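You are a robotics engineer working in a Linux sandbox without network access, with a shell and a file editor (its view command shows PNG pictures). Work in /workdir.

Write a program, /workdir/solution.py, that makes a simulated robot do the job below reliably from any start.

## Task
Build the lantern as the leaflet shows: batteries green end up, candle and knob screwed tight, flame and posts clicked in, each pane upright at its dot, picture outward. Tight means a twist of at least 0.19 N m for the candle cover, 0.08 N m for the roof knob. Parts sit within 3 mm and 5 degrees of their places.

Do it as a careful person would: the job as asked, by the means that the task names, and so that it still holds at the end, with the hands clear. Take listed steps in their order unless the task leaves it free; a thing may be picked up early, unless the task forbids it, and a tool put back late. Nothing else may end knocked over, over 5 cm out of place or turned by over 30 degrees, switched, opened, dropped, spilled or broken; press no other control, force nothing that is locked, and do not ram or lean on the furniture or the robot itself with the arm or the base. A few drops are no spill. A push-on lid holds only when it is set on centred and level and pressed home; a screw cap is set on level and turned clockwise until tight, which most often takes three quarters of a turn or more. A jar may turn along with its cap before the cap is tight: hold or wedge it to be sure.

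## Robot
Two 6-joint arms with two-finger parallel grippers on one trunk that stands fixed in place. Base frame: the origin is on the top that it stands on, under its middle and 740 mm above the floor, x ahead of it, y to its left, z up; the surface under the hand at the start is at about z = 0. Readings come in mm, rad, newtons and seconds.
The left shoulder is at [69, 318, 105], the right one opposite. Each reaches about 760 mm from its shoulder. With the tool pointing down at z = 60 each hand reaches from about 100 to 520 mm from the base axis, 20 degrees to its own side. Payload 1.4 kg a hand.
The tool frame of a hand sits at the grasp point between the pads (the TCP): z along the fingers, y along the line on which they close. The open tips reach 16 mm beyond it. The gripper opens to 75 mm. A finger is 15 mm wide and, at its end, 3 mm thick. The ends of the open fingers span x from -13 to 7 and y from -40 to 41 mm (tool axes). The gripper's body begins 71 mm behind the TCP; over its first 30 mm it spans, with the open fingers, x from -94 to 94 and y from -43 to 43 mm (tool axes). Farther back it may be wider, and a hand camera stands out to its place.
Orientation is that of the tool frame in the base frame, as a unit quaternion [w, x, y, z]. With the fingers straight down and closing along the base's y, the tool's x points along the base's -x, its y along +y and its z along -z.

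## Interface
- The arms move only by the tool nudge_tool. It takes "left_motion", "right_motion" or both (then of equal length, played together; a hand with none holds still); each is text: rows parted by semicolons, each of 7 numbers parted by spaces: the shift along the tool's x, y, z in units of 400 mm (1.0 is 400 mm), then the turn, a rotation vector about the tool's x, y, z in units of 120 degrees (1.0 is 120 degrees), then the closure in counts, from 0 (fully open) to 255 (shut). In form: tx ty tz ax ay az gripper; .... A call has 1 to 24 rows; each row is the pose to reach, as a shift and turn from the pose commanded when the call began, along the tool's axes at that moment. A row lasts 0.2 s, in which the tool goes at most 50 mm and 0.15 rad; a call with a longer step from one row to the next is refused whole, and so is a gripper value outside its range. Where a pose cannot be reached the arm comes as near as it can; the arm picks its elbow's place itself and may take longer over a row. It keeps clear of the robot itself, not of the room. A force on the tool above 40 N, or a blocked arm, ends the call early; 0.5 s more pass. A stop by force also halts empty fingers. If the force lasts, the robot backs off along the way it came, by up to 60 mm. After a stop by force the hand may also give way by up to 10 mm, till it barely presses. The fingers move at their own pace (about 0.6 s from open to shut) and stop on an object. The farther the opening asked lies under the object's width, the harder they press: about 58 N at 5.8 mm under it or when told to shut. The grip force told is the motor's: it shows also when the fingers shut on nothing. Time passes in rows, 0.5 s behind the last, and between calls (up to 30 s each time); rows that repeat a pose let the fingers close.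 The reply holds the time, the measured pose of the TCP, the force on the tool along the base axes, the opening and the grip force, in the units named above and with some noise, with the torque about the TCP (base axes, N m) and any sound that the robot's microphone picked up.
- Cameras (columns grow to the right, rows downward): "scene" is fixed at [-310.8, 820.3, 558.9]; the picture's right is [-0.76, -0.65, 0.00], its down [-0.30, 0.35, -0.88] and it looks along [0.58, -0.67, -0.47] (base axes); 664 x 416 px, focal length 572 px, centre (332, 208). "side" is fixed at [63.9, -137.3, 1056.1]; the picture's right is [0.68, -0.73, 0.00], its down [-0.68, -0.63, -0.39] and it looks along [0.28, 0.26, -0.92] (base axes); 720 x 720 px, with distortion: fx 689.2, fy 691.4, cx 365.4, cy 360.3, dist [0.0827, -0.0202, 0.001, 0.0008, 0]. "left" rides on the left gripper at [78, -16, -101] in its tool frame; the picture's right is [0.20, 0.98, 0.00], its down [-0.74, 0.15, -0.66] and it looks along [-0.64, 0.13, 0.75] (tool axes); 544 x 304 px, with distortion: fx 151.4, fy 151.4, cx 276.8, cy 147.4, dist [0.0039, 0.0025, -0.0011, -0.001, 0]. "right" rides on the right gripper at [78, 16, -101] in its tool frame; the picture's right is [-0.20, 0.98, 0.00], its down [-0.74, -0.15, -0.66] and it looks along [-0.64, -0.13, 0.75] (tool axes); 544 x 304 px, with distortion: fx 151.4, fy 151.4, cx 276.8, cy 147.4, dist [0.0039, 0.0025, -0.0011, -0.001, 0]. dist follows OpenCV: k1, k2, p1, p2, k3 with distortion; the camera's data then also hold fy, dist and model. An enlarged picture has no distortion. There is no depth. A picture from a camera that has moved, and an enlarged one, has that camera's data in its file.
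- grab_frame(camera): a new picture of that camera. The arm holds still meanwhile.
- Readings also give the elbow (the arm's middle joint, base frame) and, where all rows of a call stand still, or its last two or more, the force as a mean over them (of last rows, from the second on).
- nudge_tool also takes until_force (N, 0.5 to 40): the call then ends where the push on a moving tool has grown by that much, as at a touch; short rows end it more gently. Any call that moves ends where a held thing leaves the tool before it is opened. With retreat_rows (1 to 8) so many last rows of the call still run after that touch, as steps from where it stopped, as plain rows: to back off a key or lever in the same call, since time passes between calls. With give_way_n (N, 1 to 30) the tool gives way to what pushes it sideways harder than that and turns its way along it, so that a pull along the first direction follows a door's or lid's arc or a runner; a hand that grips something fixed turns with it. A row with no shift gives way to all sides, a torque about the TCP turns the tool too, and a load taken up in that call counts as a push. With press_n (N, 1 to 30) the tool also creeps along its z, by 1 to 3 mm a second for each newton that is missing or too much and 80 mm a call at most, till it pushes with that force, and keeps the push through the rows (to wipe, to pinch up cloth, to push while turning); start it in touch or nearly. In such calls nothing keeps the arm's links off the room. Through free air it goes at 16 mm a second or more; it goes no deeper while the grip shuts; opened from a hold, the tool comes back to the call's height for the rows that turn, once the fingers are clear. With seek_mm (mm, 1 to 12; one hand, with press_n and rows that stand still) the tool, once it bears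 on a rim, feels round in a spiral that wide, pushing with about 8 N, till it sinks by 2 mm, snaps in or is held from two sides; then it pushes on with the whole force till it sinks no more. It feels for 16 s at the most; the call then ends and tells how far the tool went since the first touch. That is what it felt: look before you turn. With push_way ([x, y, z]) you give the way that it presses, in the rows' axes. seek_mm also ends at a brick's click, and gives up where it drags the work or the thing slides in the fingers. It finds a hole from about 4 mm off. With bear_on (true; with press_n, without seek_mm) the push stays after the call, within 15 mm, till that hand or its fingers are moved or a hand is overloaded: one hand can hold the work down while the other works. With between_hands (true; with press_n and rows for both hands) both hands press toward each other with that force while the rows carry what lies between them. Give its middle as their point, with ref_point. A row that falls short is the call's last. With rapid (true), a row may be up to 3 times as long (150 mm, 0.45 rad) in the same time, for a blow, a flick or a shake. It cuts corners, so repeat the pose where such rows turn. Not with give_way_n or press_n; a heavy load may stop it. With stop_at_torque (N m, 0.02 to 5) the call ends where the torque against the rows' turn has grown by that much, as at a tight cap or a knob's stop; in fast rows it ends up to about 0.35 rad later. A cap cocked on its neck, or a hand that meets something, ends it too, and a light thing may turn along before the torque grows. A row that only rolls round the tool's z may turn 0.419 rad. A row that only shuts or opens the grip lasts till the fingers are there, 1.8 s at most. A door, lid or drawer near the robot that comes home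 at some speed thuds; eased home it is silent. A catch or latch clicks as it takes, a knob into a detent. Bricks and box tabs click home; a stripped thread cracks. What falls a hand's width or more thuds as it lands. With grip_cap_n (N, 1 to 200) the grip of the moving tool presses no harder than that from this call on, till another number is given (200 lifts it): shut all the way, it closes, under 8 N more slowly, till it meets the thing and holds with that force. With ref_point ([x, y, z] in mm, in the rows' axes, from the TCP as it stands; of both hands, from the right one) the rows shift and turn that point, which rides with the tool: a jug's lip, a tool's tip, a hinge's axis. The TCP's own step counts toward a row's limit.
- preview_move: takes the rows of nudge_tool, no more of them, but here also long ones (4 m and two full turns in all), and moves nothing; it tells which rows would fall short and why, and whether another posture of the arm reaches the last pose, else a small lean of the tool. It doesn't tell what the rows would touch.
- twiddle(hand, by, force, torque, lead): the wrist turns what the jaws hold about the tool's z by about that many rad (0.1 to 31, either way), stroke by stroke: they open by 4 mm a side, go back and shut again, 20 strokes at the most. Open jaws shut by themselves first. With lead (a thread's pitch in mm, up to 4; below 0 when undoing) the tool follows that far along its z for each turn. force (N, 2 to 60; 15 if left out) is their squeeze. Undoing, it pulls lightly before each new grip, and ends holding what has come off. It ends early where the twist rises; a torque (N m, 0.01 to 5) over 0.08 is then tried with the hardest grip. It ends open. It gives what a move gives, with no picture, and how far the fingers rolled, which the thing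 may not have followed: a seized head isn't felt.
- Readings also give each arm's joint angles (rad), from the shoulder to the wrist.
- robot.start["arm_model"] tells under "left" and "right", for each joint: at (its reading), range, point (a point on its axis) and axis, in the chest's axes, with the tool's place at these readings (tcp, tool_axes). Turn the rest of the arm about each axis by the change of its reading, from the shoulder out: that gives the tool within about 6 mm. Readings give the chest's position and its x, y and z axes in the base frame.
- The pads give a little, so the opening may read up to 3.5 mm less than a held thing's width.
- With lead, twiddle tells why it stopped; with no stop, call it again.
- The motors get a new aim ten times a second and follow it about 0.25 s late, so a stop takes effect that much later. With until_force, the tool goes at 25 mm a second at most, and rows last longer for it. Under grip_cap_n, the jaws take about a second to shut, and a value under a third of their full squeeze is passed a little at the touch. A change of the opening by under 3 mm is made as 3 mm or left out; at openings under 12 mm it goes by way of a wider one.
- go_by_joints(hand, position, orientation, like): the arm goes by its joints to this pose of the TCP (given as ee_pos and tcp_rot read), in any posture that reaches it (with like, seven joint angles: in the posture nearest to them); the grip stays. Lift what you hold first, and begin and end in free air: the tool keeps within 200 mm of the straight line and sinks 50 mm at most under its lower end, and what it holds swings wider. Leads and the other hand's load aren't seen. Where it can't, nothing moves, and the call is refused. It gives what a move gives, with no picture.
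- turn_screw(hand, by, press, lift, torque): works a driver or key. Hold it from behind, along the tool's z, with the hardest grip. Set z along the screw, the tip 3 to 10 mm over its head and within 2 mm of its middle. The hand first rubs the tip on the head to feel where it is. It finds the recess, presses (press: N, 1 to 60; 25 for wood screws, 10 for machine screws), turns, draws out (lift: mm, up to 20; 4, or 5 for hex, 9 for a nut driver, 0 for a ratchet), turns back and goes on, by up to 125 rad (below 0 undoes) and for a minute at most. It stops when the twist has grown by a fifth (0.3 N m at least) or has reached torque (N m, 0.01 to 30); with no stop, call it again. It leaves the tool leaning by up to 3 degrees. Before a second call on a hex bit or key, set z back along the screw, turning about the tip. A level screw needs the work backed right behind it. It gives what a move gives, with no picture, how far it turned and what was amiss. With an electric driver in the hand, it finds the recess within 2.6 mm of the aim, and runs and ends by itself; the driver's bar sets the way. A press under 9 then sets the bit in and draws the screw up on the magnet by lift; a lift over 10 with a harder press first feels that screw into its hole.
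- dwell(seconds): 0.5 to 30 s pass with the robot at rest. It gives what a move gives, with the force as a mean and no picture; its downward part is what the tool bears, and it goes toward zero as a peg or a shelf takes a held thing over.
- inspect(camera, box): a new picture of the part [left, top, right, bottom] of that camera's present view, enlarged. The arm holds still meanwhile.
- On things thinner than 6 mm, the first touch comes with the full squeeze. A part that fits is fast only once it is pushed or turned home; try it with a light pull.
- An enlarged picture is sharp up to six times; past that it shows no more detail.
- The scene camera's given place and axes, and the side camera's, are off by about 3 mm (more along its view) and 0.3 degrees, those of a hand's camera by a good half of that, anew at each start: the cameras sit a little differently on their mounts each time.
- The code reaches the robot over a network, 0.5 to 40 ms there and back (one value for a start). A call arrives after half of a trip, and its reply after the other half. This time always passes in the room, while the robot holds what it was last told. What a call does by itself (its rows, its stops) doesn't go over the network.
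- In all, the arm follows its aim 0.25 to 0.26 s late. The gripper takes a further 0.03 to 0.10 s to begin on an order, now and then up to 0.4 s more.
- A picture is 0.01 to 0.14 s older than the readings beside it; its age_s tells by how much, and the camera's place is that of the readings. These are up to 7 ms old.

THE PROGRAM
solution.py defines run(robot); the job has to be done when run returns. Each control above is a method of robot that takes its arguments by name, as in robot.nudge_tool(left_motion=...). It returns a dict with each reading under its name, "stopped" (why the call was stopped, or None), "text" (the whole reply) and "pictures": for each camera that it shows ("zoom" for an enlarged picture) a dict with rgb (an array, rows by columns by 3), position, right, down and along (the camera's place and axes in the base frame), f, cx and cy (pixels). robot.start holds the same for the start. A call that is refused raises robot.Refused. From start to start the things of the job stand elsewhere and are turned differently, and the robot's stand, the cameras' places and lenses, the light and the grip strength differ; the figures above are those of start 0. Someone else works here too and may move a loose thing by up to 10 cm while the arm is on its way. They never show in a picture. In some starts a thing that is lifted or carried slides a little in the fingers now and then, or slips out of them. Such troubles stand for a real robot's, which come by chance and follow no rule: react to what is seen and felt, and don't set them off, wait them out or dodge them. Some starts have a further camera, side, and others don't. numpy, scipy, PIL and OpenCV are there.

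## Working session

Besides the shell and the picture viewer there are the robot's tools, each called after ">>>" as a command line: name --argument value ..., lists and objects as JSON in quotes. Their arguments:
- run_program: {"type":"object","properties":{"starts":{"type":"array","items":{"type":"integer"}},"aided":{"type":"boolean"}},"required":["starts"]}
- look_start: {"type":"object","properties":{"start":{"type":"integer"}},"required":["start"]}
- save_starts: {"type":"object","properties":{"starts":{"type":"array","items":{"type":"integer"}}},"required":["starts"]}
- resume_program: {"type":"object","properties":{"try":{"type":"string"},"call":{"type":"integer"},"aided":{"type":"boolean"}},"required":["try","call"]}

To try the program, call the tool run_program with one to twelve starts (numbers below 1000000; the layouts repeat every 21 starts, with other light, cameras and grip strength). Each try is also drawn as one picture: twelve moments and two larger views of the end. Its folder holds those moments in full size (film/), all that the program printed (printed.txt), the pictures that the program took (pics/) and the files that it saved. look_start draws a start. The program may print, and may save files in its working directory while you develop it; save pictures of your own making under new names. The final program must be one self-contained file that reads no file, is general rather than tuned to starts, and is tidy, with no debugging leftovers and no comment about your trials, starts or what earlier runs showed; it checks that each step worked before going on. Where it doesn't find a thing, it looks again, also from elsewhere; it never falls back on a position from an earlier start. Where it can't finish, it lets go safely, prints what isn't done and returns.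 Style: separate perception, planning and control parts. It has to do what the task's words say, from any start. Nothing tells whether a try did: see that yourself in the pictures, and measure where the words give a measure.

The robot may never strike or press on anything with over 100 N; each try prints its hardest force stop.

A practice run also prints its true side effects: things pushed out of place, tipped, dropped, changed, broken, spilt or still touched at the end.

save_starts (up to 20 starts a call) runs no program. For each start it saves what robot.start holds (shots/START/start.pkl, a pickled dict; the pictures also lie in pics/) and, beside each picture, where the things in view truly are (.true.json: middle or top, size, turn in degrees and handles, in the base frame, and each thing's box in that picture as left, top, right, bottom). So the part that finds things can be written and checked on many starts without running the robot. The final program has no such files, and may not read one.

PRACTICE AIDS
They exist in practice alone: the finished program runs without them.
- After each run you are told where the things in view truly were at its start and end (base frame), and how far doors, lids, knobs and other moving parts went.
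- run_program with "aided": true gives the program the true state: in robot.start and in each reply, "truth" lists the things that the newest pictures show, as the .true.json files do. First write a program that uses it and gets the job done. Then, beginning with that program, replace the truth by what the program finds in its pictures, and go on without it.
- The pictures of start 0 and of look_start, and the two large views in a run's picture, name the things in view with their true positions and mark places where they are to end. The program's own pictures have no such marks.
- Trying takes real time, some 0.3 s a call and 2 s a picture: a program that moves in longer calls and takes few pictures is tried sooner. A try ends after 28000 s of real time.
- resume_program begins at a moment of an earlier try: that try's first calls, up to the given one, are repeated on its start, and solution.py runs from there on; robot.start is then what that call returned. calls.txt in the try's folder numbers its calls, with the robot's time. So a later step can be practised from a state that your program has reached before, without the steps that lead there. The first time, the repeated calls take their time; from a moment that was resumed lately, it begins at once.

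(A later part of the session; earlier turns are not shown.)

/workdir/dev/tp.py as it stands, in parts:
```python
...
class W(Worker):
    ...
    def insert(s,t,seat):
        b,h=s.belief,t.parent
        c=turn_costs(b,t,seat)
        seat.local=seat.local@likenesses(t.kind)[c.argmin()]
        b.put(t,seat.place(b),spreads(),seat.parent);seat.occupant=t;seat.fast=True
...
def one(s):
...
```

```bash
cd /workdir && cat src/k_skills.py
```

```text
# ============================================================================
# Control: handling parts
# ============================================================================

def squeezed(kind, T, tool, grip):
    """Where a thing at T ends when the fingers of this tool close on it; one that is met askew may stay half so."""
    across = tool[:3, 1]
    T = about(apply(tool, (0, 0, 10)), turn_onto(T[:3, :3] @ (grip[:3, 1] * (1, 1, 0.5)), across)) @ T
    middle = apply(T, grip[:3, 3] if kind.folds else kind.holds[0][0])
    return shift(*across * ((tool[:3, 3] - middle) @ across)) @ T


class Worker:
    """Takes, carries and seats parts, looking before and after each move."""

    def __init__(self, belief, eyes, arms):
        self.belief, self.eyes, self.arms = belief, eyes, arms
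        self.clicks_before, self.grip = 0, None

    # ---- looking

    def outline(self, thing):
        return apply(self.belief.frame(thing), thing.kind.corners)

    def check(self, cameras, thing):
        """Looks at a thing, which has to be about where it is believed to be."""
        if self.eyes.look(cameras, [thing], self.outline(thing)).get(thing, 0) < Eyes.ENOUGH:
            raise Lost(thing)

    def watch(self, hand, point, things, postures_to_come):
        """Brings the other hand's camera to look at a point from the side."""
        belief, mate = self.belief, OTHER[hand]
        own = unit((self.eyes.eye(hand)[:3, 3] - point)[:2])

        def wish(offsets):
            distance = np.linalg.norm(offsets, axis=1)
            return ((distance - 200) / 110) ** 2 + ((offsets[:, 2] / distance - 0.45) / 0.3) ** 2 + 1.5 * (unit(offsets[:, :2]) @ own) ** 2

        room = Room(belief, mate, other=np.vstack([belief.posture(hand), postures_to_come]))
        goal = viewpoint(self.eyes, mate, [point], wish, room, belief.balls(hand), things, 32.0)
        if goal is not None:
            self.arms.go(mate, goal)

    def study_joint(self, cameras, thing, seat):
        """Looks at a part together with what it goes into."""
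        mouth = seat.place(self.belief) @ shift(0, 0, seat.mouths[0] + thing.kind.low[2])
        points = np.vstack([self.outline(thing), apply(mouth, ring(max(thing.kind.radius, 45), 0))])
        return self.eyes.look(cameras, [thing] + seat.marks, points, 10)

    def confirm(self, cameras, thing, seat, shares=()):
        """Studies a joint, and makes sure that both of its sides have been seen."""
        shares = dict(shares)
        for some in (cameras, ["scene", "side"]):
            for seen, share in self.study_joint(some, thing, seat).items():
                shares[seen] = max(share, shares.get(seen, 0))
            missing = [] if shares.get(thing, 0) >= Eyes.ENOUGH else [thing]
            if max(shares.get(mark, 0) for mark in seat.marks) < Eyes.ENOUGH:
                missing.insert(0, root_of(seat.parent))
            if not missing:
                return
        raise Lost(missing[0])

    def offset(self, thing, seat):
        """How far a part is from its seat: sideways at its worst corner, and in height."""
        kind = thing.kind
        T = inverse(seat.place(self.belief)) @ self.belief.frame(thing)
        feet = kind.corners[::2] if kind.folds else vec(0, 0, kind.low[2])[None]
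        moves = apply(T, feet) - feet
        return float(np.linalg.norm(moves[:, :2], axis=1).max()), float(moves[:, 2].mean())

    def seated(self, seat):
        aside, height = self.offset(seat.occupant, seat)
        return aside < 2 and abs(height) < 1.5 and tilt_of(self.belief.frame(seat.occupant)) < 3.5 * DEG

    def entered(self, seat):
        aside, height = self.offset(seat.occupant, seat)
        return aside < 2.5 and height < seat.mouths[-1] - 1.5 and tilt_of(self.belief.frame(seat.occupant)) < 8 * DEG

    def touched(self, thing, seat, much=1.0):
        """Allows for a part and the lantern having shifted in a contact."""
        self.belief.loosen(root_of(seat.parent), much * spreads(0.7, 0, 0, 0.01))
        if seat.parent.kind in (FRAME, ROOF):
            self.belief.loosen(seat.parent, much * spreads(0.2, 0.4, 0.003, 0.003))
        if thing.parent in HANDS:
            self.belief.loosen(thing, much * vec(0.4, 0.2, 0.4, 0.01, 0.02, 0.005), self.belief.frame(thing.parent) @ shift(0, 0, 6))

    # ---- taking and letting go

    def reach(self, hand, tool, opening=None):
        """Takes a hand to a pose, with the other one out of the way."""
        goal = self.arms.postures_for(hand, tool)[0]
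        if travel(self.belief.posture(OTHER[hand]), REST) > 60:
            self.arms.go(OTHER[hand], REST)
        self.arms.go(hand, goal, opening)
        self.arms.learn_sag(hand)

    def grasp(self, thing, hand, grip):
        """Comes down on a thing by sight and shuts the fingers on it."""
        belief, arms, kind = self.belief, self.arms, thing.kind

        def tool(height):
            return raised(belief.foot(hand), belief.frame(thing) @ grip, height)

        hover = float(hover_for(kind, belief.frame(thing), tool(0)))
        opening = grasp_costs(belief, hand, thing, tool(0))[1]
        thing.tried.append(tool(0))
        self.reach(hand, tool(hover), opening)
        self.check([hand], thing)
        for height in (hover - 10, 10):
            arms.hover(hand, tool(height))
            self.check([hand], thing)
        arms.creep(hand, tool(8), tool(0), step=4)
        self.eyes.look([hand], [thing], self.outline(thing))
        self.shut(thing, hand)

    def shut(self, thing, hand):
        self.arms.set_opening(hand, 0)
        if abs(self.belief.opening[hand] - thing.kind.width + 1.5) > 3.5:
            raise Lost(thing)

    def take_hold(self, thing, hand, grip):
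        """Takes in that a thing now rides between the fingers."""
        belief = self.belief
        T, self.grip = squeezed(thing.kind, belief.frame(thing), belief.frame(hand), grip), grip
        belief.put(thing, T, vec(0.7, 0.15, 0.7, 0.01, 0.03, 0.01), hand, belief.frame(hand) @ shift(0, 0, 6))
        belief.loosen(thing, abs(grip[2, 1]) * spreads(3, 0, 0, 0.5), shift(*apply(T, thing.kind.middle)))

    def lift(self, hand, height):
        self.arms.hover(hand, *(raised(self.belief.foot(hand), self.belief.frame(hand), z) for z in (16, height)), step=9)

    def take_up(self, thing, hand, grip):
        """Lifts a thing on which the fingers have shut, and looks how it hangs."""
        self.take_hold(thing, hand, grip)
        self.lift(hand, 40)
        self.belief.jolt(thing, 0.3)
        self.eyes.look([hand], [thing], self.outline(thing))

    def pick(self, thing, hand, grip):
        self.grasp(thing, hand, grip)
        self.take_up(thing, hand, grip)

    def let_go(self, thing, hand):
        """Opens the fingers and lifts them clear of a thing."""
        self.arms.set_opening(hand, release_for(thing.kind))
        self.lift(hand, float(hover_for(thing.kind, self.belief.frame(thing), self.belief.frame(hand))))

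    def leave_in(self, thing, seat, height):
        """Takes in that a part now stands in its seat, at about this height."""
        self.belief.put(thing, seat.place(self.belief) @ shift(0, 0, height), spreads(0.6, 3, 0.02, 0.015), seat.parent)
        seat.occupant = thing

    def release(self, thing, seat):
        """Leaves a held part in its seat, and looks how it sits there."""
        hand = thing.parent
        self.leave_in(thing, seat, max(self.offset(thing, seat)[1], 0))
        self.arms.relax(hand)
        self.let_go(thing, hand)
        self.touched(thing, seat)
        self.confirm([hand, OTHER[hand]], thing, seat)

    def withdraw(self, hand):
        """Lifts a hand straight up, with its fingers open if they hold nothing, until it is clear of things."""
        belief, arms = self.belief, self.arms
        if not belief.held(hand) and arms.closure[hand] == 255:
            arms.set_opening(hand, belief.opening[hand] + 14)
        room, tool = Room(belief, hand), belief.frame(hand)
        Q = eased_postures(room.foot, [shift(0, 0, z) @ tool for z in range(0, 160, 10)], room.error)
        Q = Q[:max(np.argmin(np.append(room.slack(Q) > 0.0, False)), 1)]
        gaps = room.clearance(np.nan_to_num(Q), 0.5)
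        rise = 10 * np.argmax(np.minimum(gaps, 20))
        if rise:
            arms.line(hand, shift(0, 0, rise) @ tool, step=8)

    def find_in_hand(self, thing):
        """Looks how a thing has slid in the fingers."""
        for much in (1.0, 2.0):
            self.belief.jolt(thing, much)
            if self.eyes.look([thing.parent], [thing], self.outline(thing), 25).get(thing, 0) >= Eyes.ENOUGH:
                return
        raise Lost(thing)

    # ---- seating

    def tool_for(self, thing, seat, height):
        return seat.place(self.belief) @ shift(0, 0, height) @ inverse(thing.local)

    def approach(self, thing, seat):
        """Brings a held part over its seat, turned as suits the arm, with the other hand watching."""
        belief, hand, kind, top = self.belief, thing.parent, thing.kind, seat.mouths[0]
        cost = turn_costs(belief, thing, seat)
        if not np.isfinite(cost).any():
            raise Trouble(f"the {kind.name} cannot reach its seat in this grip")
        seat.local = seat.local @ likenesses(kind)[cost.argmin()]
        self.reach(hand, self.tool_for(thing, seat, top + 14))
        self.touched(thing, seat, 2)
        shares = self.study_joint([hand], thing, seat)
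        lower = postures(belief.foot(hand), np.array([self.tool_for(thing, seat, z) for z in (0, top / 2)]))
        self.watch(hand, apply(seat.place(belief), (0, 0, top + kind.low[2])), [thing, seat.parent], lower)
        self.confirm([OTHER[hand]], thing, seat, shares)

    def gauge(self, thing, seat, touched=0.0):
        """Looks with both hands' cameras how far a held part is from its seat, after a contact that was so hard."""
        self.touched(thing, seat, touched)
        self.study_joint([thing.parent, OTHER[thing.parent]], thing, seat)
        return self.offset(thing, seat)

    def aim(self, thing, seat, mouth):
        """Brings a held part to hang just over an opening, well centred. Tells its height."""
        self.arms.hover(thing.parent, self.tool_for(thing, seat, mouth + 4.5), step=8)
        for leeway in (0.0, 0.15, 0.3, np.inf):
            aside, height = self.gauge(thing, seat)
            trace("aim", (aside, height - mouth))
            if aside < seat.play + leeway and height < mouth + 6.5 + leeway:
                return height
            self.arms.creep(thing.parent, self.tool_for(thing, seat, mouth + 3))

    def enter(self, thing, seat, mouth):
        """Feels a held part into an opening, lifting and aiming anew when it lands on the rim."""
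        arms, hand, snug = self.arms, thing.parent, thing.kind in (FLAME, KNOB)
        for _ in range(8):
            height = self.aim(thing, seat, mouth)
            arms.creep(hand, self.tool_for(thing, seat, height - 0.5), self.tool_for(thing, seat, mouth - 4.5))
            for newtons in (0, 4, 8):
                if newtons:
                    arms.press(hand, apply(self.belief.frame(thing), (0, 0, 0)), newtons)
                aside, height = self.gauge(thing, seat, 1)
                trace("down", newtons, (aside, height - mouth))
                if height < mouth - 2.5 and aside < 2.5:
                    return
                if snug and (height < mouth - 0.8 and aside < 1.2 or newtons == 8 and aside < 0.6):
                    return
                if aside > seat.play + 0.8:
                    break
        raise Trouble(f"the {thing.kind.name} does not go in")

    def lower(self, thing, seat, goal):
        """Slides a part that has entered down to this height."""
        height = self.offset(thing, seat)[1]
        while height > goal + 30:
            self.arms.line(thing.parent, self.tool_for(thing, seat, height - 28), step=5)
            before, height = height, self.gauge(thing, seat, 1)[1]
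            trace("lower", self.offset(thing, seat))
            if height > before - 8:
                raise Trouble(f"the {thing.kind.name} is stuck")
        self.arms.line(thing.parent, self.tool_for(thing, seat, goal), step=4)

    def push_home(self, thing, seat):
        """Pushes a held part down, harder each time, until it has clicked or has come to its floor."""
        arms, hand = self.arms, thing.parent
        for newtons in (12, 20, 27, 33) if seat.clicks else (3, 8, 16):
            stopped = arms.press(hand, apply(self.belief.frame(thing), (0, 0, 0)), newtons)
            arms.relax(hand)
            height, clicked = self.gauge(thing, seat, 2)[1], arms.clicks > self.clicks_before
            trace("push", newtons, self.offset(thing, seat), clicked)
            if height < 1.5 and (clicked or not seat.clicks) or height < 0.5 and newtons > 30:
                return True
            if stopped:
                break
        return False

    def fasten(self, thing, seat):
        """Pushes or screws home a held part that is in its seat, and lets go of it."""
        seat.fast = False
        thing.tried.append(self.belief.frame(thing.parent))
        try:
            seat.fast = self.screw(thing, seat) if seat.twist else self.push_home(thing, seat)
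        finally:
            if thing.parent in HANDS:
                self.release(thing, seat)

    def insert(self, thing, seat):
        """Takes a held part all the way into its seat, and leaves it there."""
        self.approach(thing, seat)
        self.clicks_before = self.arms.clicks
        for mouth in seat.mouths:
            if mouth != seat.mouths[0]:
                self.lower(thing, seat, mouth + 8)
            self.enter(thing, seat, mouth)
        if not seat.clicks and not seat.twist or self.offset(thing, seat)[1] > 7:
            self.lower(thing, seat, -2)
        self.fasten(thing, seat)

    def refit(self, thing, seat, hand, grip):
        """Takes hold again of a part that is in its seat but not home, and fastens it."""
        belief = self.belief
        T = belief.frame(thing)
        lower = postures(belief.foot(hand), np.array([shift(0, 0, z) @ T @ grip for z in (0, 40)]))
        self.grasp(thing, hand, grip)
        self.take_hold(thing, hand, grip)
        seat.local = seat.local @ turn_z(yaw_of(inverse(seat.place(belief)) @ belief.frame(thing)) * (thing.kind.folds == 0))
        self.clicks_before = self.arms.clicks
        try:
            self.watch(hand, T[:3, 3], [thing, seat.parent], lower)
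        finally:
            self.fasten(thing, seat)

    def stand(self, thing, tool):
        """Lowers a held part onto the table, with the tool about at this pose."""
        belief, arms, hand, kind = self.belief, self.arms, thing.parent, thing.kind

        def above(height):
            return shift(0, 0, height) @ on_table(kind, tool @ thing.local) @ inverse(thing.local)

        self.reach(hand, above(30))
        self.eyes.look([hand], [thing], self.outline(thing))
        arms.hover(hand, above(7))
        arms.line(hand, above(-2.5), step=2)
        arms.relax(hand)
        T = belief.frame(thing)
        belief.put(thing, on_table(kind, T if tilt_of(T) > 0.7 else flattened(T)), spreads(3, 0.3, 0.02, 0.06))

    def set_down(self, thing, tool):
        """Leaves a held part on the table."""
        hand = thing.parent
        self.stand(thing, tool)
        self.let_go(thing, hand)
        self.check([hand], thing)

    def straighten(self, thing, tool):
        """Rests a part that has slid in the fingers on the table, and takes it again as it was taken at first."""
        hand = thing.parent
        self.stand(thing, tool)
        self.arms.set_opening(hand, release_for(thing.kind))
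        self.eyes.look([hand], [thing], self.outline(thing))
        self.arms.creep(hand, self.belief.frame(thing) @ self.grip, step=4)
        self.shut(thing, hand)
        self.take_up(thing, hand, self.grip)

    def shift_over(self, thing, hand, grip, tool):
        """Moves a part to another place on the table."""
        self.pick(thing, hand, grip)
        self.set_down(thing, tool)

    # ---- turning

    def arc(self, tool, centre, angle, room):
        """Poses of a tool round an upright axis, as far toward this angle as the arm has room."""
        steps = np.arange(1, int(abs(angle) / 0.1) + 1) * math.copysign(0.1, angle)
        tools = shift(*centre) @ turns(2, steps) @ shift(*-centre) @ tool
        Q = postures(room.foot, tools)
        able = (room.slack(Q) > 0.05) & (Q[:, 2] > 0.5) & (room.clearance(np.nan_to_num(Q)) > 2)
        return tools[:np.argmin(np.append(able, False))]

    def regrip(self, thing, seat, room):
        """Lets go of a part on its thread and takes it again as far back as the arm goes."""
        belief, arms, hand = self.belief, self.arms, thing.parent

        def facing():
            T = belief.frame(thing)
            return T @ turn_z(yaw_of(inverse(T) @ belief.frame(hand) @ inverse(self.grip)))

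        arms.relax(hand)
        belief.put(thing, seat.place(belief) @ shift(0, 0, self.offset(thing, seat)[1]), spreads(0.2, 0.4, 0.005), seat.parent)
        seat.occupant = thing
        arms.set_opening(hand, open_for(thing.kind))
        T = facing()
        tools = self.arc(T @ self.grip, T[:3, 3], 4.2, room)
        if len(tools):
            self.arms.swing(hand, tools, T[:3, 3])
        self.touched(thing, seat)
        self.confirm([OTHER[hand], hand], thing, seat)
        thing.local = inverse(belief.frame(seat.parent)) @ facing()
        arms.creep(hand, belief.frame(thing) @ self.grip)
        self.shut(thing, hand)
        self.take_hold(thing, hand, self.grip)

    def screw(self, thing, seat):
        """Turns a held part down its thread until it stands still under the seat's twist.

        The hand's push holds the lantern on the table, so the twist stays below what turns the lantern along.
        """
        belief, hand, base = self.belief, thing.parent, root_of(seat.parent)
        room = Room(belief, hand, open_for(thing.kind), ignore=[thing])
        firm = 45 * seat.twist - 2
        newtons, turned, height = 4.0, 0.0, self.offset(thing, seat)[1]
        while turned < 30 + 75 / seat.pitch and newtons < firm + 13:
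            centre, free = belief.frame(thing)[:3, 3], ((height - 0.6) / seat.pitch - 0.25) * 2 * math.pi
            span = 0.25 if newtons >= firm else np.clip(free / 2, 0.5, 4.2)
            tools = self.arc(belief.frame(hand), centre, -span - 0.01, room)
            stroke = 0.1 * len(tools)
            turned += stroke + 0.1
            if len(tools) >= 2:
                before, along = inverse(belief.frame(base)) @ belief.frame(thing), 0.3 * stroke * (stroke < 0.8)
                self.arms.swing(hand, tools, centre, newtons)
                felt = self.arms.reply[hand + "_ft_torque"][2]
                belief.put(base, belief.frame(base) @ turn_z(-along), spreads(1.5, 0.1, 0.002, max(along, 0.05)))
                self.touched(thing, seat)
                self.confirm([OTHER[hand], hand], thing, seat)
                gained = stroke + wrap(yaw_of(before) - yaw_of(inverse(belief.frame(base)) @ belief.frame(thing)) - stroke)
                height = self.offset(thing, seat)[1]
                trace("screw", (stroke, gained, felt, height))
                if gained < 0.3 * stroke:
                    if newtons >= firm and (felt >= seat.twist or newtons > firm + 3):
                        return height < 2
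                    newtons = max(newtons + 4, firm)
                elif height < 0.3 * seat.pitch - 0.1 or gained < 0.7 * stroke:
                    newtons = max(newtons, firm)
            if stroke < span - 0.1:
                self.regrip(thing, seat, room)
        return False

    def slide(self, base, handles, goal):
        """Slides the lantern over the table to a pose, by one of the handles."""
        belief, arms = self.belief, self.arms
        for stretch in range(5):
            distance, angle = gap_between(belief.frame(base), goal)
            if distance < 10 and angle < 0.12:
                return
            hand, handle, grip, path = plan_slide(belief, base, handles, goal)
            if hand is None and stretch:
                return
            if hand is None:
                raise Trouble("the lantern cannot be slid")
            self.grasp(handle, hand, grip)
            start, tool = belief.frame(base), belief.frame(hand)
            self.arms.swing(hand, path @ inverse(path[0]) @ tool, tool[:3, 3])
            arms.relax(hand)
            belief.put(base, flattened(belief.frame(hand) @ inverse(tool) @ start), spreads(3, 0.1, 0.002, 0.04))
            self.let_go(handle, hand)
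            self.check([hand, "scene"], base)
            trace("slid", gap_between(belief.frame(base), goal))
```

```bash
cd /workdir && cat src/c_parts.py src/d_robot.py; cat dev/harness.py dev/whole.py dev/tp.py
```

```text
# ============================================================================
# Models: the kit
# ============================================================================

BASE_TOP, HOLDER_TOP, CELL_FLOOR = 24.0, 38.0, 24.0
POST_PITCH, CELL_PITCH, DOT_REACH = 48.0, 16.6, 61.0
SIDES = {"green": (0, -1), "blue": (1, 0), "pink": (0, 1), "yellow": (-1, 0)}
CORNERS = ((1, -1), (1, 1), (-1, 1), (-1, -1))


def base_shape():
    s = Shape().body(square(68.5, 0), square(68.5, BASE_TOP - 1.5)).body(ring(25.6, 20), ring(25.6, HOLDER_TOP - 1.2))
    s.oblong((69.75, 69.75), [(-9, 0.3), (0, 0.3), (0, 23.9), (-9, 23.9)], ["brown"] * 3, count=(14, 14), inset=9)
    for colour, (x, y) in SIDES.items():
        s.lathe([(9, 24.3), (5, 24.3), (0, 24.3)], ["brown", colour], (x * DOT_REACH, y * DOT_REACH), 14)
    for x, y in CORNERS:
        s.oblong((5, 5), [(3, BASE_TOP), (1, BASE_TOP), (0.5, BASE_TOP - 1), (0.5, 10)], ["brown", "brown", "hollow"],
                 (x * POST_PITCH, y * POST_PITCH), (3, 3), 0.5)
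    s.lathe([(30, BASE_TOP), (25.65, BASE_TOP), (25.65, HOLDER_TOP), (20, HOLDER_TOP)], ["brown", "black", "black"],
            count=36, flanks=[1])
    for x in (-1, 0, 1):
        s.lathe([(9, HOLDER_TOP), (7.45, HOLDER_TOP), (7.45, 25)], ["black", "hollow"], (x * CELL_PITCH, 0), 12)
    return s


def battery_shape(r=7.0, re=6.9, z0=0.3, zg=36.2, z1=49.5):
    s = Shape().body(ring(6.7, 0.5), ring(6.7, 49.3))
    return s.lathe([(0, z0), (re, z0), (r, 2), (r, zg), (r, 48), (re, z1), (0, z1)],
                   ["black", "black", "black", "lime", "lime", "lime"], count=18, skip=(2, 4), flanks=(2, 3))


def cover_shape(r=29.0, z0=0.0, z1=62.0):
    s = Shape().body(ring(28.8, 0.3, count=24), ring(28.8, 61.3, count=24))
    s.lathe([(20, z0), (r, z0), (r, z1), (20, z1)], ["wax", "wax", "wax top"], count=40, flanks=[1])
    return s.lathe([(9, z1), (3.0, z1 - 0.7), (3.0, 55)], ["wax top", "wax"], count=12)


def flame_shape(rp=2.7, z0=0.0, r0=1.9, rs=3.8, zs=6.8, r1=6.2, z1=9.6, r2=6.35, z2=17.5, r3=3.8, z3=25.9, r4=0.3, z4=34.0):
    s = Shape().body(ring(3.6, 7.3), ring(6, 10), ring(6.1, 17.8), ring(0.2, 33)).body(ring(2.5, 0.3), ring(2.5, 7))
    profile = [(0, z0), (r0, z0), (rp, 1.2), (rp, zs), (rs, zs), (r1, z1), (r2, z2), (r3, z3), (r4, z4)]
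    return s.lathe(profile, ["wax"] * 3 + ["orange"] * 5, count=14, flanks=(2, 4, 5, 6, 7))


def post_shape(h=8.0, top=110.0, peg=12.0, hp=5.0, rt=3.5, zt=115.0, rc=2.3, zc=116.9):
    s = Shape().body(square(7.8, 0.2), square(7.8, top - 0.3)).body(square(hp - 0.3, -peg + 0.5), square(hp - 0.3, 0))
    s.body(ring(3, top - 1, count=8), ring(3, zt, count=8))
    s.uprights((h, h), (0, top), "brown", count=16).uprights((hp, hp), (-peg + 1.5, 0), "brown", count=4)
    for x, y in CORNERS:
        s.oblong((2, 2), [(-1, top - 5), (0, top - 5), (0, top), (-1, top)], ["brown"] * 3, ((h - 2) * x, (h - 2) * y), (2, 2), skip=(1,))
    s.oblong((h, h), [(-2, 0), (0, 0), (0, 5)], ["brown"] * 2, count=(2, 2), inset=-2.5)
    s.oblong((hp - 0.6, hp - 0.6), [(-2, -peg), (0, -peg), (0.6, -peg + 1.5)], ["brown"] * 2, count=(3, 3))
    return s.lathe([(rt, top), (rt, zt), (rc, zc), (0, zc)], ["brown"] * 3, count=10, flanks=(0, 1))


def sheet_shape(material, w=43.1, t=1.45, top=109.0):
    s = Shape().body(box_corners((0.3 - w, w - 0.3), (0.15 - t, t - 0.15), (0.2, top - 0.2)))
    s.oblong((w, t), [(-1, 0), (0, 0), (0, top), (-1, top)], [material] * 3, count=(20, 1))
    return s.uprights((w, t), (0, top), material, count=20)


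def frame_shape(h=60.75, z0=0.0, z1=7.9, o=35.15, r=3.85, c=0.5):
    s = Shape()
    for k in range(4):
        s.body(apply(turn_z(k * math.pi / 2), box_corners((-60, 60), (36, 60), (1.2, 6.8))))
    s.oblong((h, h), [(-9, z0), (0, z0), (0, z1), (-9, z1)], ["brown"] * 3, count=(14, 14), inset=4)
    s.oblong((o, o), [(9, z1), (0, z1 - c), (0, z0 + c), (9, z0)], ["brown"] * 3, count=(10, 10), inset=2)
    for x, y in CORNERS:
        s.lathe([(9, z1), (r, z1 - c), (r, z0 + c), (9, z0)], ["brown", "hollow", "brown"], (x * POST_PITCH, y * POST_PITCH), 10)
    return s


def roof_shape(h=65.7, z0=6.5, z1=10.4, ha=19.0, za=41.5, hb=16.65, hb2=16.65, zb=60.0, r=2.4, zs=69.7, hp=34.0):
    s = Shape().body(square(h - 0.5, z0 + 0.3), square(h - 0.5, z1 - 0.3), square(ha - 0.5, za - 0.5))
    s.body(box_corners((0.7 - hb, hb - 0.7), (0.7 - hb2, hb2 - 0.7), (za - 3, zb + 0.5))).body(square(hp - 0.5, 0.3), square(hp - 0.5, z0))
    s.body(ring(2.6, zb - 1, count=8), ring(2.6, zs - 0.5, count=8))
    s.oblong((h, h), [(-9, z0), (0, z0), (0, z1), (ha - h, za)], ["slate"] * 3, count=(14, 14), inset=3)
    s.oblong((hb, hb2), [(0, za), (0, zb), (-5, zb)], ["slate"] * 2, count=(5, 5), inset=2).uprights((hb - 0.4, hb2 - 0.4), (za, zb - 1), "slate", count=4)
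    s.oblong((hp, hp), [(-9, 0), (0, 0), (0, z0)], ["slate"] * 2, count=(8, 8), inset=2)
    for x, y in CORNERS:
        s.line(vec(h * x, h * y, z1), vec(ha * x, ha * y, za), [(x * (za - z1), 0, h - ha), (0, y * (za - z1), h - ha)], ("slate",) * 2, 10)
    return s.lathe([(9, zb), (r, zb), (r, zs - 0.4), (0, zs - 0.4)], ["slate", "brass", "brass"], count=12, flanks=[1])


def knob_shape(r=11.4, z0=0.0, z1=12.4, r2=9.1, z2=18.2, r3=5.8, z3=22.7, z4=22.9):
    s = Shape().body(ring(r - 0.5, 0.4), ring(r - 0.5, z1), ring(r2 - 0.5, z2), ring(r3 - 0.5, z3 - 0.4))
    return s.lathe([(0, z0), (r, z0), (r, z1), (r2, z2), (r3, z3), (0.1, z4)], ["brass", "brass", "red", "red", "red"], count=20, flanks=(1, 2, 3, 4))


def board_shape(hx, hy, top):
    s = Shape().body(box_corners((0.5 - hx, hx - 0.5), (0.5 - hy, hy - 0.5), (0, top - 0.5)))
    return s.oblong((hx, hy), [(-5, 0), (0, 0), (0, top), (-5, top)], ["wood"] * 3, count=(int(hx / 5) + 1, int(hy / 5) + 1), inset=3)


def stand_shape(hx=35.0, hy=76.0, z0=4.0, near=38.0, far=58.0):
    s = board_shape(hx, hy, z0)
    for side in (-1, 1):
        middle, half = (0, side * (near + far) / 2), (hx, (far - near) / 2)
        s.body(box_corners((0.5 - hx, hx - 0.5), (side * near, side * far), (0, 17.5))).uprights(half, (z0, 18), "wood", middle, 3)
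    return s


BASE = Kind("base", base_shape())
BATTERY = Kind("battery", battery_shape(), 0, 14.0, [((0, 0, 44), 8)], (-30, -15, 0, 12, 22, 32, 42), [((0, 0, 43), 5.5)])
COVER = Kind("candle cover", cover_shape(), 0, 58.0, [((0, 0, 48), 10)], (-15, 0, 10, 20, 30, 40), [((0, 0, 38), 10)])
FLAME = Kind("flame", flame_shape(), 0, 12.8, [((0, 0, 15), 6.2), ((0, 0, 18.5), 6.2)],
             (-110, -90, -70, -48, -42, -20, 0, 22, 40, 70, 76, 80, 90, 110))
POST = Kind("post", post_shape(), 4, 16.0, [((0, 0, 80), 10), ((0, 0, 98), 10)], low_holds=[((0, 0, 95), 6)])
PANES = {colour: Kind(name + " pane", sheet_shape(colour), 1, 3.0, [((x, 0, z), 11) for x in (-6, 6) for z in (68, 78, 88)], (10, 16, 22, 28, 34, 41, 48))
         for colour, name in (("green", "giraffe"), ("blue", "fish"), ("pink", "flower"), ("yellow", "butterfly"))}
FRAME = Kind("top frame", frame_shape(), 4, 26.0, [((x, y, 5), 8) for x in (-8, 8) for y in (-48, 48)],
             low_holds=[((x, y, 4.5), 5.5) for x in (-8, 8) for y in (-48, 48)], low_tilts=(-12, 0, 12, 22))
ROOF = Kind("roof", roof_shape(), 4, 33.5, [((0, 0, 54), 8)])
KNOB = Kind("knob", knob_shape(), 0, 23.0, [((0, 0, 8.5), 6.5)], (-20, 0, 15, 22, 29, 36), [((0, 0, 7.5), 6.5)])
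BAR = Kind("bar", board_shape(105, 22.5, 17), 2)
PANE_RACK = Kind("pane rack", board_shape(116, 60, 14), 2)
POST_RACK = Kind("post rack", board_shape(105, 30, 19), 2)
STAND = Kind("stand", stand_shape(), 2)
LEAFLET = Kind("leaflet", sheet_shape("paper", 210, 1, 298))


# ============================================================================
# Models: the robot
# ============================================================================

HANDS = ("left", "right")
OTHER = {"left": "right", "right": "left"}
SIDE = {"left": 1, "right": -1}
JOINT_LOW = vec(-2.5, -1.54, 0.035, -1.536, -1.536, -2.059)
JOINT_HIGH = vec(2.5, 2.06, 3.05, 1.536, 1.536, 2.059)
JOINT_STIFFNESS = vec(80, 80, 80, 10, 10, 10)
FULL_OPENING = 75.0
DOWNWARD = pose(np.diag([-1.0, 1.0, -1.0]))
WRIST_TO_TCP = vec(44, 0, 166.3)
# For each joint: the step that leads to it, its axis, its sense and its angle at a reading of zero.
JOINTS = ((shift(), 2, 1, 0), (shift(20, 0, 105), 1, 1, 0), (shift(0, 0, 264), 1, 1, -math.pi / 2),
          (shift(245, 0, 60), 1, 1, -math.pi / 2), (shift(0, 0, -74), 0, -1, 0), (shift(), 2, -1, 0))
FLANGE = DOWNWARD @ shift(*WRIST_TO_TCP)

# The robot's mast and mounting plates, and the wall; and the room that is kept out of until the table has been seen.
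FIXTURES = [Solid(np.vstack([ring(56, 0), ring(56, 75)])), Solid(np.vstack([ring(36, 0), ring(36, 900)])),
            Solid(box_corners((10, 112), (200, 400), (0, 4))), Solid(box_corners((10, 112), (-400, -200), (0, 4))),
            Solid(box_corners((705, 900), (-1200, 1200), (0, 900)))]
UNSEEN = [Solid(box_corners((130, 900), (-1200, 1200), (0, 165))),
          Solid(np.vstack([box_corners((515, 900), (-1200, 1200), (0,)), box_corners((650, 900), (-1200, 1200), (300,))]))]


def arm_foot(hand):
    return shift(60, 300 * SIDE[hand], 0)


def joints_of(hand, reading):
    """The six joint angles of a reading, counted alike for both arms and refined by the finer reading of the pose."""
    j, mirror = reading[hand + "_joint angles"], -SIDE[hand]
    q = vec(mirror * j[0], j[1], j[3], j[4], mirror * (j[5] - math.pi / 2), mirror * j[6])
    T, told = tool_pose(arm_foot(hand), q), Rotation.from_quat(np.roll(reading[hand + "_tcp_rot"], -1)).as_matrix()
    weight = 1 / vec(0.1, 0.1, 0.1, 7e-4, 7e-4, 7e-4)
    J = weight[:, None] * (adjoint(shift(*-T[:3, 3])) @ joint_screws(arm_foot(hand), q)[0])
    miss = weight * np.concatenate([reading[hand + "_ee_pos"] - T[:3, 3], rotvec_of(told @ T[:3, :3].T)])
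    return q + np.clip(np.linalg.solve(J.T @ J + np.eye(6) / 6e-4 ** 2, J.T @ miss), -0.002, 0.002)


def link_frames(foot, Q):
    """For a stack of postures: the frames after each joint, and the tool's."""
    frames, T = [], foot
    for k, (step, axis, sense, zero) in enumerate(JOINTS):
        T = T @ step @ turns(axis, sense * Q[:, k] + zero)
        frames.append(T)
    return frames + [T @ FLANGE]


def tool_pose(foot, q):
    return link_frames(foot, q[None])[-1][0]


def postures(foot, tools):
    """The joint angles for a stack of tool poses; NaN where the arm is too short."""
    tools = inverse(foot) @ np.reshape(tools, (-1, 4, 4))
    R = tools[:, :3, :3]
    wrist = tools[:, :3, 3] - R @ WRIST_TO_TCP
    swing = np.arctan2(wrist[:, 1], wrist[:, 0])
    M = turns(2, -swing)[:, :3, :3] @ R @ DOWNWARD[:3, :3]
    pitch = np.arctan2(M[:, 0, 2], M[:, 2, 2])
    out = np.hypot(wrist[:, 0], wrist[:, 1]) + 74 * np.sin(pitch) - 20
    up = wrist[:, 2] + 74 * np.cos(pitch) - 105
    forearm = math.hypot(245, 60)
    cosine = (out ** 2 + up ** 2 - 264 ** 2 - forearm ** 2) / (2 * 264 * forearm)
    bend = np.arccos(np.where(np.abs(cosine) < 1, cosine, np.nan))
    shoulder = np.arctan2(out, up) - np.arctan2(forearm * np.sin(bend), 264 + forearm * np.cos(bend))
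    elbow = bend + math.atan2(60, 245)
    return np.column_stack([swing, shoulder, elbow, pitch + math.pi - shoulder - elbow,
                            np.arcsin(np.clip(M[:, 1, 2], -1, 1)), -np.arctan2(M[:, 1, 0], M[:, 1, 1])])


def eased_postures(foot, tools, error):
    """As postures; but where the wrist cannot bend far enough or the arm is too short, the fingers lean outward about the TCP."""
    tools = np.reshape(tools, (-1, 4, 4)).copy()
    Q = postures(foot, tools)
    for _ in range(10):
        excess = np.where(Q[:, 2] > 0.44, Q[:, 3] - error[3] - JOINT_HIGH[3] + 0.04, 0.02)
        some = excess > 0.002
        if not some.any():
            break
        plane = (foot @ turns(2, Q[some, 0]))[:, :3, :3]
        tools[some, :3, :3] = plane @ turns(1, -excess[some])[:, :3, :3] @ plane.transpose(0, 2, 1) @ tools[some, :3, :3]
        Q[some] = postures(foot, tools[some])
    return Q


def joint_screws(foot, q):
    """The twist of each joint in the base frame, as columns; and the weight's torque on each, in N m."""
    frames = np.array(link_frames(foot, q[None]))[:, 0]
    axes = np.array([sense * frames[k, :3, axis] for k, (_, axis, sense, _) in enumerate(JOINTS)])
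    screws = np.hstack([np.cross(frames[:6, :3, 3], axes), axes])
    torque = np.zeros(6)
    for last, mass, point in ((2, 1.5, frames[2, :3, 3]), (3, 1.0, frames[3, :3, 3]), (6, 1.0, apply(frames[6], (-40, 0, -100)))):
        torque[:last] += (screws[:last, 2] + np.cross(axes[:last], point)[:, 2]) * mass * 9.81e-3
    return screws.T, torque


def bends(foot, Q, points, newtons):
    """For a stack of postures: how far the command has to lead the soft joints to push down at a point."""
    torques = [sense * (np.cross(points - T[:, :3, 3], -newtons * UP) * T[:, :3, axis]).sum(1)
               for T, (_, axis, sense, _) in zip(link_frames(foot, Q), JOINTS)]
    return np.column_stack(torques) / 1000 / JOINT_STIFFNESS


def finger_back(z):
    return np.interp(z, (-55, -47, -37, 16), (-96, -96, -57, -5))


def finger_thickness(z):
    return np.interp(z, (-45, -14, 16), (22, 7.5, 3))


def finger_shape(side, front=7.0, tip=16.0, t0=2.25, t1=7.3, z1=-13.1, t2=21.0, back=-4.6, back2=-50.3, in0=0.0, in2=1.5):
    """One finger, with its inner face at y = 0."""
    s = Shape()
    for levels in ((16, -14), (-14, -37, -45, -55)):
        s.body([(x, side * y, z) for z in levels for x in (7, finger_back(z)) for y in (0, finger_thickness(z))])
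    faces = ("finger", "finger")
    for (ta, za), (tb, zb) in (((t0, tip - 1), (t1, z1)), ((t1, z1), (t2, -45))):
        s.line(vec(front, side * ta, za), vec(front, side * tb, zb), [(1, 0, 0), (0, side, 0)], faces, 12)
    s.line(vec(back, side * in0, tip), vec(back2, side * in2, -30), [(0, -side, 0), (-1, 0, 1)], faces, 20)
    return s


FINGER_KINDS = {side: Kind("finger", finger_shape(side), skin=1.0) for side in (-1, 1)}
PALM = [Solid(box_corners((-98, 7), (-41, 41), (-83, -55)))]


def pad_point(bite):
    """The point in the tool's frame that lies this far inside both long edges of the fingers."""
    return vec(7 - bite, 0, 28 - 2.414 * bite)


def hand_balls(hand, opening):
    """Balls (x, y, z, radius) in the tool's frame that fill the hand; the fingers' come first."""
    balls = []
    for z in (14.3, 9.5, 4, -2, -9, -17, -27, -38, -47):
        r = finger_thickness(z) / 2 + 0.2
        count = int((7 - finger_back(z)) / max(5.5, 1.7 * r)) + 1
        balls += [(x, side * (opening / 2 + r), z, r) for x in np.linspace(7 - r, finger_back(z) + r, count) for side in (-1, 1)]
    balls += [(x, y, -68, 16) for x in (-84, -59, -33, -7) for y in (-27, 0, 27)]
    balls += [(-84, 0, -94, 17), (87, -18 * SIDE[hand], -111, 20), (55, -12 * SIDE[hand], -116, 14), (20, -6 * SIDE[hand], -120, 14)]
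    balls += [(-44, 0, z, 33) for z in (-105, -138, -170)]
    return np.array(balls)


# Balls that fill the links, by the frame that carries them.
LINK_BALLS = {
    0: np.array([(0, 0, 14, 40), (0, 0, 48, 39), (15, 0, 101, 51)], float),
    1: np.array([(0, 0, 52, 41), (0, 0, 80, 31), (0, 0, 108, 30), (0, 0, 140, 34), (0, 0, 175, 38), (0, 0, 212, 44), (0, 0, 264, 54)], float),
    2: np.array([(-25, 0, 30, 44), (25, 0, 45, 46)] + [(x, 0, 60, 43) for x in (70, 115, 160, 205, 245)], float),
    3: np.array([(35, 0, -28, 38), (45, 0, -74, 38), (75, 0, -74, 38)], float),
}
COARSE_BALLS = 7 + sum(len(balls) for balls in LINK_BALLS.values())


def arm_balls(foot, Q, tool_balls):
    """For a stack of postures: the balls' centres, and their radii. The links' balls come last."""
    frames = link_frames(foot, Q)
    groups = [(frames[6], tool_balls)] + [(frames[k], LINK_BALLS[k]) for k in (3, 2, 1, 0)]
    centres = [balls[:, :3] @ T[:, :3, :3].transpose(0, 2, 1) + T[:, None, :3, 3] for T, balls in groups]
    return np.concatenate(centres, axis=1), np.concatenate([balls[:, 3] for _, balls in groups])
"""dev: logging wrappers, checkpoints"""
import os,pickle,time,sys,copy
import numpy as np,cv2
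import lib
from draw import draw
np.set_printoptions(precision=2,suppress=True,linewidth=220)
LOG=open('log.txt','a');T0=time.time()
def log(*a):
    print(*a,file=LOG);LOG.flush()
class Wrap:
    calls=0;sim=0
    def __init__(s,r,n=0): s.r=r;s.start=r.start;s.Refused=r.Refused;Wrap.calls=n;s.truth=None
    def __getattr__(s,name):
        f=getattr(s.r,name)
        def g(**k):
            Wrap.calls+=1
            out=f(**k)
            if out.get('truth'): s.truth=out['truth']
            if 'time_s' in out: Wrap.sim=out['time_s']
            if name not in('inspect','grab_frame'):
                h=k.get('hand') or ('left' if 'left_motion' in k else 'right');rows=k.get(h+'_motion','').count(';')+1
                txt=' | '.join(l for l in out['text'].split('\n') if l.strip() and not l.startswith(('stops so far','left_','right_','time_s','chest','left joints','right joints')))
                log(f"  c{Wrap.calls} t{Wrap.sim:.1f} {name} {h} rows{rows}",{a:b for a,b in k.items() if a not in('left_motion','right_motion','hand','position','orientation')} or '','pos',out[h+'_ee_pos'],'F',out[h+'_force'],'M',out[h+'_ft_torque'],'w',out[h+'_width'],out[h+'_grip_force'],'STOP '+out['stopped'] if out['stopped'] else '',txt[:400])
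            return out
        return g
lib.trace=lambda *a:log('    ',*[np.array(x) if isinstance(x,tuple) else x for x in a])
KEEP=[];SAVE={'views':False,'pics':True}
_fit=lib.Eyes.fit;_study=lib.Eyes.study;N=[0];FITS=[]
def fit(self,view,things):
    f,K=_fit(self,view,things);FITS.append((f,list(things)));return f,K
def study(self,view,things,*a,**k):
    FITS.clear();out=_study(self,view,things,*a,**k)
    if FITS:
        N[0]+=1;f,th=FITS[-1];name=f'{Wrap.calls:04d}_{N[0]:03d}'
        log(f'  v{name} {view.camera} f{view.focal[0]:.0f}',' '.join(f'{t.kind.name}:{s:.2f}' for t,s in out.items()),'n',FITS[0][0].counts,'chi %.1f'%(f.x@f.x))
        if SAVE['pics']:
            os.makedirs('dbg',exist_ok=True);ims=[draw(g,1.3)[0] for g in([FITS[0][0]])];cv2.imwrite(f'dbg/{name}.jpg',ims[0])
        if SAVE['views']:
            os.makedirs('views',exist_ok=True);f,th=FITS[0];v=copy.copy(view);v.rgb=v.rgb.astype(np.uint8)
            pickle.dump((v,[(t.kind.name,T,s,c,sc) for t,T,s,c,sc in zip(th,f.places(f.x),f.support,f.counts,f.screens(f.x))]),open(f'views/{name}.pkl','wb'))
    return out
lib.Eyes.fit=fit;lib.Eyes.study=study

# ---- checkpoints
import io
def _kinds():
    K={k.name:k for k in vars(lib).values() if isinstance(k,lib.Kind)};K.update({k.name:k for k in lib.PANES.values()})
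    K.update({f'finger{s}':k for s,k in lib.FINGER_KINDS.items()});return K
class _P(pickle.Pickler):
    def persistent_id(s,o):
        if isinstance(o,lib.Kind): return next(n for n,k in s.K.items() if k is o)
        if isinstance(o,Wrap): return '#robot'
class _U(pickle.Unpickler):
    def persistent_load(s,n): return s.robot if n=='#robot' else s.K[n]
def checkpoint(state,label):
    os.makedirs('cp',exist_ok=True)
    with open(f'cp/{Wrap.calls}.pkl','wb') as f:
        p=_P(f);p.K=_kinds();p.dump(state)
    log(f'=== CP {Wrap.calls} t{Wrap.sim:.0f} real{time.time()-T0:.0f} cpu{time.process_time():.0f} {label}')
def load(path,robot=None):
    u=_U(open(path,'rb'));u.K=_kinds();u.robot=robot;return u.load()
def resumed(robot):
    """state from dev/resume.txt ('run call') if this is a resumed try"""
    if robot.start.get('time_s',1)==0: return None
    run,call=open('/workdir/dev/resume.txt').read().split()[:2];Wrap.calls=int(call)
    log('RESUMED',run,call);return load(f'/workdir/runs/{run}/cp/{call}.pkl',robot)
_play=lib.Arms.play
def play(self,hand,aims,*a,**k):
    out=_play(self,hand,aims,*a,**k);F=lib.arm_foot(hand)
    LAG.append((hand,self.aim[hand]-self.belief.q[hand]));return out
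LAG=[];lib.Arms.play=play
import sys,traceback,time;sys.path.insert(0,'/workdir/dev')
import lib,harness
from harness import log
_complete=lib.Job.complete
def complete(self,seat):
    _complete(self,seat);log(f'=== t{harness.Wrap.sim:.0f} c{harness.Wrap.calls} real{time.time()-harness.T0:.0f} cpu{time.process_time():.0f} {self.doing}')
lib.Job.complete=complete
_mend=lib.Job.mend
def mend(self,trouble,seat):
    log(''.join(traceback.format_tb(trouble.__traceback__)).count('\n')*'' + ' < '.join(f'{f.name}:{f.lineno}' for f in traceback.extract_tb(trouble.__traceback__)[::-1]))
    try: harness.checkpoint((self.belief,seat),'trouble')
    except Exception as e: log('no checkpoint',e)
    _mend(self,trouble,seat)
lib.Job.mend=mend
def run(robot):
    robot=harness.Wrap(robot)
    try: lib.run(robot)
    except Exception:
        log(traceback.format_exc());raise
    log(f'=== END t{harness.Wrap.sim:.0f} c{harness.Wrap.calls} real{time.time()-harness.T0:.0f} cpu{time.process_time():.0f}')
"""offline: survey -> plan the whole job with a teleporting worker"""
import sys,pickle,glob,time,os
sys.path.insert(0,'/workdir/dev')
from lib import *
import lib,scene,harness as H
np.set_printoptions(precision=0,suppress=True,linewidth=200)
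lib.Eyes.fit=H._fit;lib.Eyes.study=H._study
def state(s):
    p=f'/workdir/dev/cache/{s}.pkl'
    if os.path.exists(p): return H.load(p)
    lib.trace=lambda *a:0
    st,D,T=pickle.load(open(sorted(glob.glob(f'/workdir/runs/*_start{s}/survey.pkl'))[-1],'rb'))
    b=Belief(st);eyes=Eyes(scene.Fake(st),b);f=Finder(b,eyes)
    for c,r,v in sorted(D,key=lambda d:d[0] not in HANDS):
        v.rgb=cv2.imdecode(v.rgb,1).astype(np.float32);v.trimmed(.022);b.read(r);f.scan(v)
    print(s,'missing',[k.name for k in f.missing()])
    f.settle();eyes.robot=None
    os.makedirs('/workdir/dev/cache',exist_ok=True)
    with open(p,'wb') as o: P=H._P(o);P.K=H._kinds();P.dump((b,f))
    return b,f
class W(Worker):
    def pick(s,t,h,g): b=s.belief;T=b.frame(t);b.put(t,b.frame(h)@inverse(T@g)@squeezed(t.kind,T,T@g,g),spreads(),h)
    def insert(s,t,seat):
        b,h=s.belief,t.parent
        c=turn_costs(b,t,seat)
        seat.local=seat.local@likenesses(t.kind)[c.argmin()]
        b.put(t,seat.place(b),spreads(),seat.parent);seat.occupant=t;seat.fast=True
    def set_down(s,t,p): T=p@t.local;s.belief.put(t,on_table(t.kind,T if tilt_of(T)>.7 else flattened(T)),spreads());OUT.append(f'STOP{tilt_of(T)/DEG:.0f}')
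    def slide(s,base,handles,goal):
        b=s.belief
        for k in range(5):
            d,a=gap_between(b.frame(base),goal)
            if d<10 and a<.12: return
            hand,handle,grip,path=plan_slide(b,base,handles,goal)
            if hand is None and k: return
            if hand is None: raise Trouble("cannot slide")
            OUT.append(f'SLIDE({d:.0f},{a/DEG:.0f})');base.local=path[-1]
OUT=[];HOOK=None
def top(b,path,mark=None):
    im=np.full((400,720,3),255,np.uint8);px=lambda P:np.column_stack([360-P[:,1]/2,380-P[:,0]/2]).astype(np.int32)
    for s in b.fixtures: cv2.polylines(im,[cv2.convexHull(px(s.corners))],True,(160,160,160))
    for t in b.things:
        for s in t.kind.shape.solids: cv2.polylines(im,[cv2.convexHull(px(apply(b.frame(t),s.corners)))],True,(0,0,255) if t is mark else (0,0,0))
    for h in HANDS: cv2.circle(im,tuple(px(arm_foot(h)[None,:3,3])[0].tolist()),26,(255,0,0))
    cv2.putText(im,path[-10:],(5,390),0,.6,(0,0,0));cv2.imwrite(path,im)
def one(s):
    b,f=state(s)
    for t in b.things: t.tried=[];t.fixed=False
    OUT.clear();t0=time.process_time()
    for h in HANDS: b.q[h]=REST.copy();b.features[h]=b._features(h,REST)
    def tr(*a):
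        if a[0]=='plan':
            if a[2][0][0]!='slide': OUT.append(f'{a[1][:3]}{a[3][0][0].upper()}{a[2][0][1]:.1f}')
        if a[0]=='TROUBLE': OUT.append('!!'+a[2])
    lib.trace=tr
    j=Job.__new__(Job);j.belief=b;j.worker=W(b,None,None);j.scout=type('S',(),dict(finder=f,survey=lambda s:0))()
    def mend(t,seat):
        th=[x for x in b.things if x.kind is seat.kind and root_of(x) is not j.base]
        if th:
            th=th[0]
            OUT.append(f'at{b.frame(th)[:3,3]} pick{[round(pick_costs(b,h,th)[0].min(),1) for h in HANDS]} seat{[round(seat_costs(b,h,th,seat,grips_for(b,th)).min(),1) for h in HANDS]}'.replace('np.float64',''))
            top(b,f'/workdir/view/top{s}.png',th)
            if HOOK: HOOK(j,th,seat)
        else: th=b.add(seat.kind,shift(),spreads())
        b.put(th,seat.place(b),spreads(),seat.parent);seat.occupant=th;seat.fast=True;t.mended=True
    j.mend=mend;j.build()
    print(s,'L',s%21,f'cpu{time.process_time()-t0:.0f}',' '.join(OUT),flush=True)
if __name__=='__main__':
    S=[int(a) for a in sys.argv[1:] if a.isdigit()] or [105,1]+list(range(107,126))
    import multiprocessing as mp
    with mp.Pool(2) as p: p.map(one,S,1)
```

```bash
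cd /workdir && free -m; cat /sys/fs/cgroup/memory.max 2>/dev/null; cat /sys/fs/cgroup/memory.events 2>/dev/null; ls runs/035_start147; cat runs/035_start147/printed.txt | tail; tail -3 runs/035_start147/calls.txt | cut -c1-200; mkdir -p /tmp/w; cd /tmp/w; cat > mem.py <<'E'
import sys,resource
sys.path.insert(0,'/workdir/dev')
import tp
tp.one(int(sys.argv[1]))
print('maxrss MB',resource.getrusage(resource.RUSAGE_SELF).ru_maxrss/1024)
E
export OMP_NUM_THREADS=1; (python mem.py 105 & python mem.py 121; wait)
```

```text
               total        used        free      shared  buff/cache   available
Mem:            3984         361        3648          13         196        3622
Swap:              0           0           0
calls.txt
dbg
film
film.png
log.txt
pics
printed.txt
solution.py
348 269.0 s nudge_tool
349 269.1 s inspect
350 269.1 s inspect
105 L 0 cpu8 midL0.1 secL0.8 thiR0.5 canL0.1 flaL5.9 posL0.2 posL0.1 posL0.1 posL0.2 SLIDE(3,105) girL0.2 SLIDE(0,90) fisL0.2 SLIDE(0,90) floL0.1 SLIDE(30,90) butL1.9 topR0.1 rooL0.5 knoL3.8
maxrss MB 1540.36328125
121 L 16 cpu11 midL0.1 secL0.5 thiL0.4 canL0.1 flaR10.4 STOP90 flaR4.2 posL0.2 posL0.2 posL0.2 posL0.7 SLIDE(22,90) girL0.3 SLIDE(0,90) fisL0.3 SLIDE(0,90) floL0.2 SLIDE(0,90) butL1.3 topL0.2 rooL0.5 knoL3.9
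maxrss MB 2180.5078125
```

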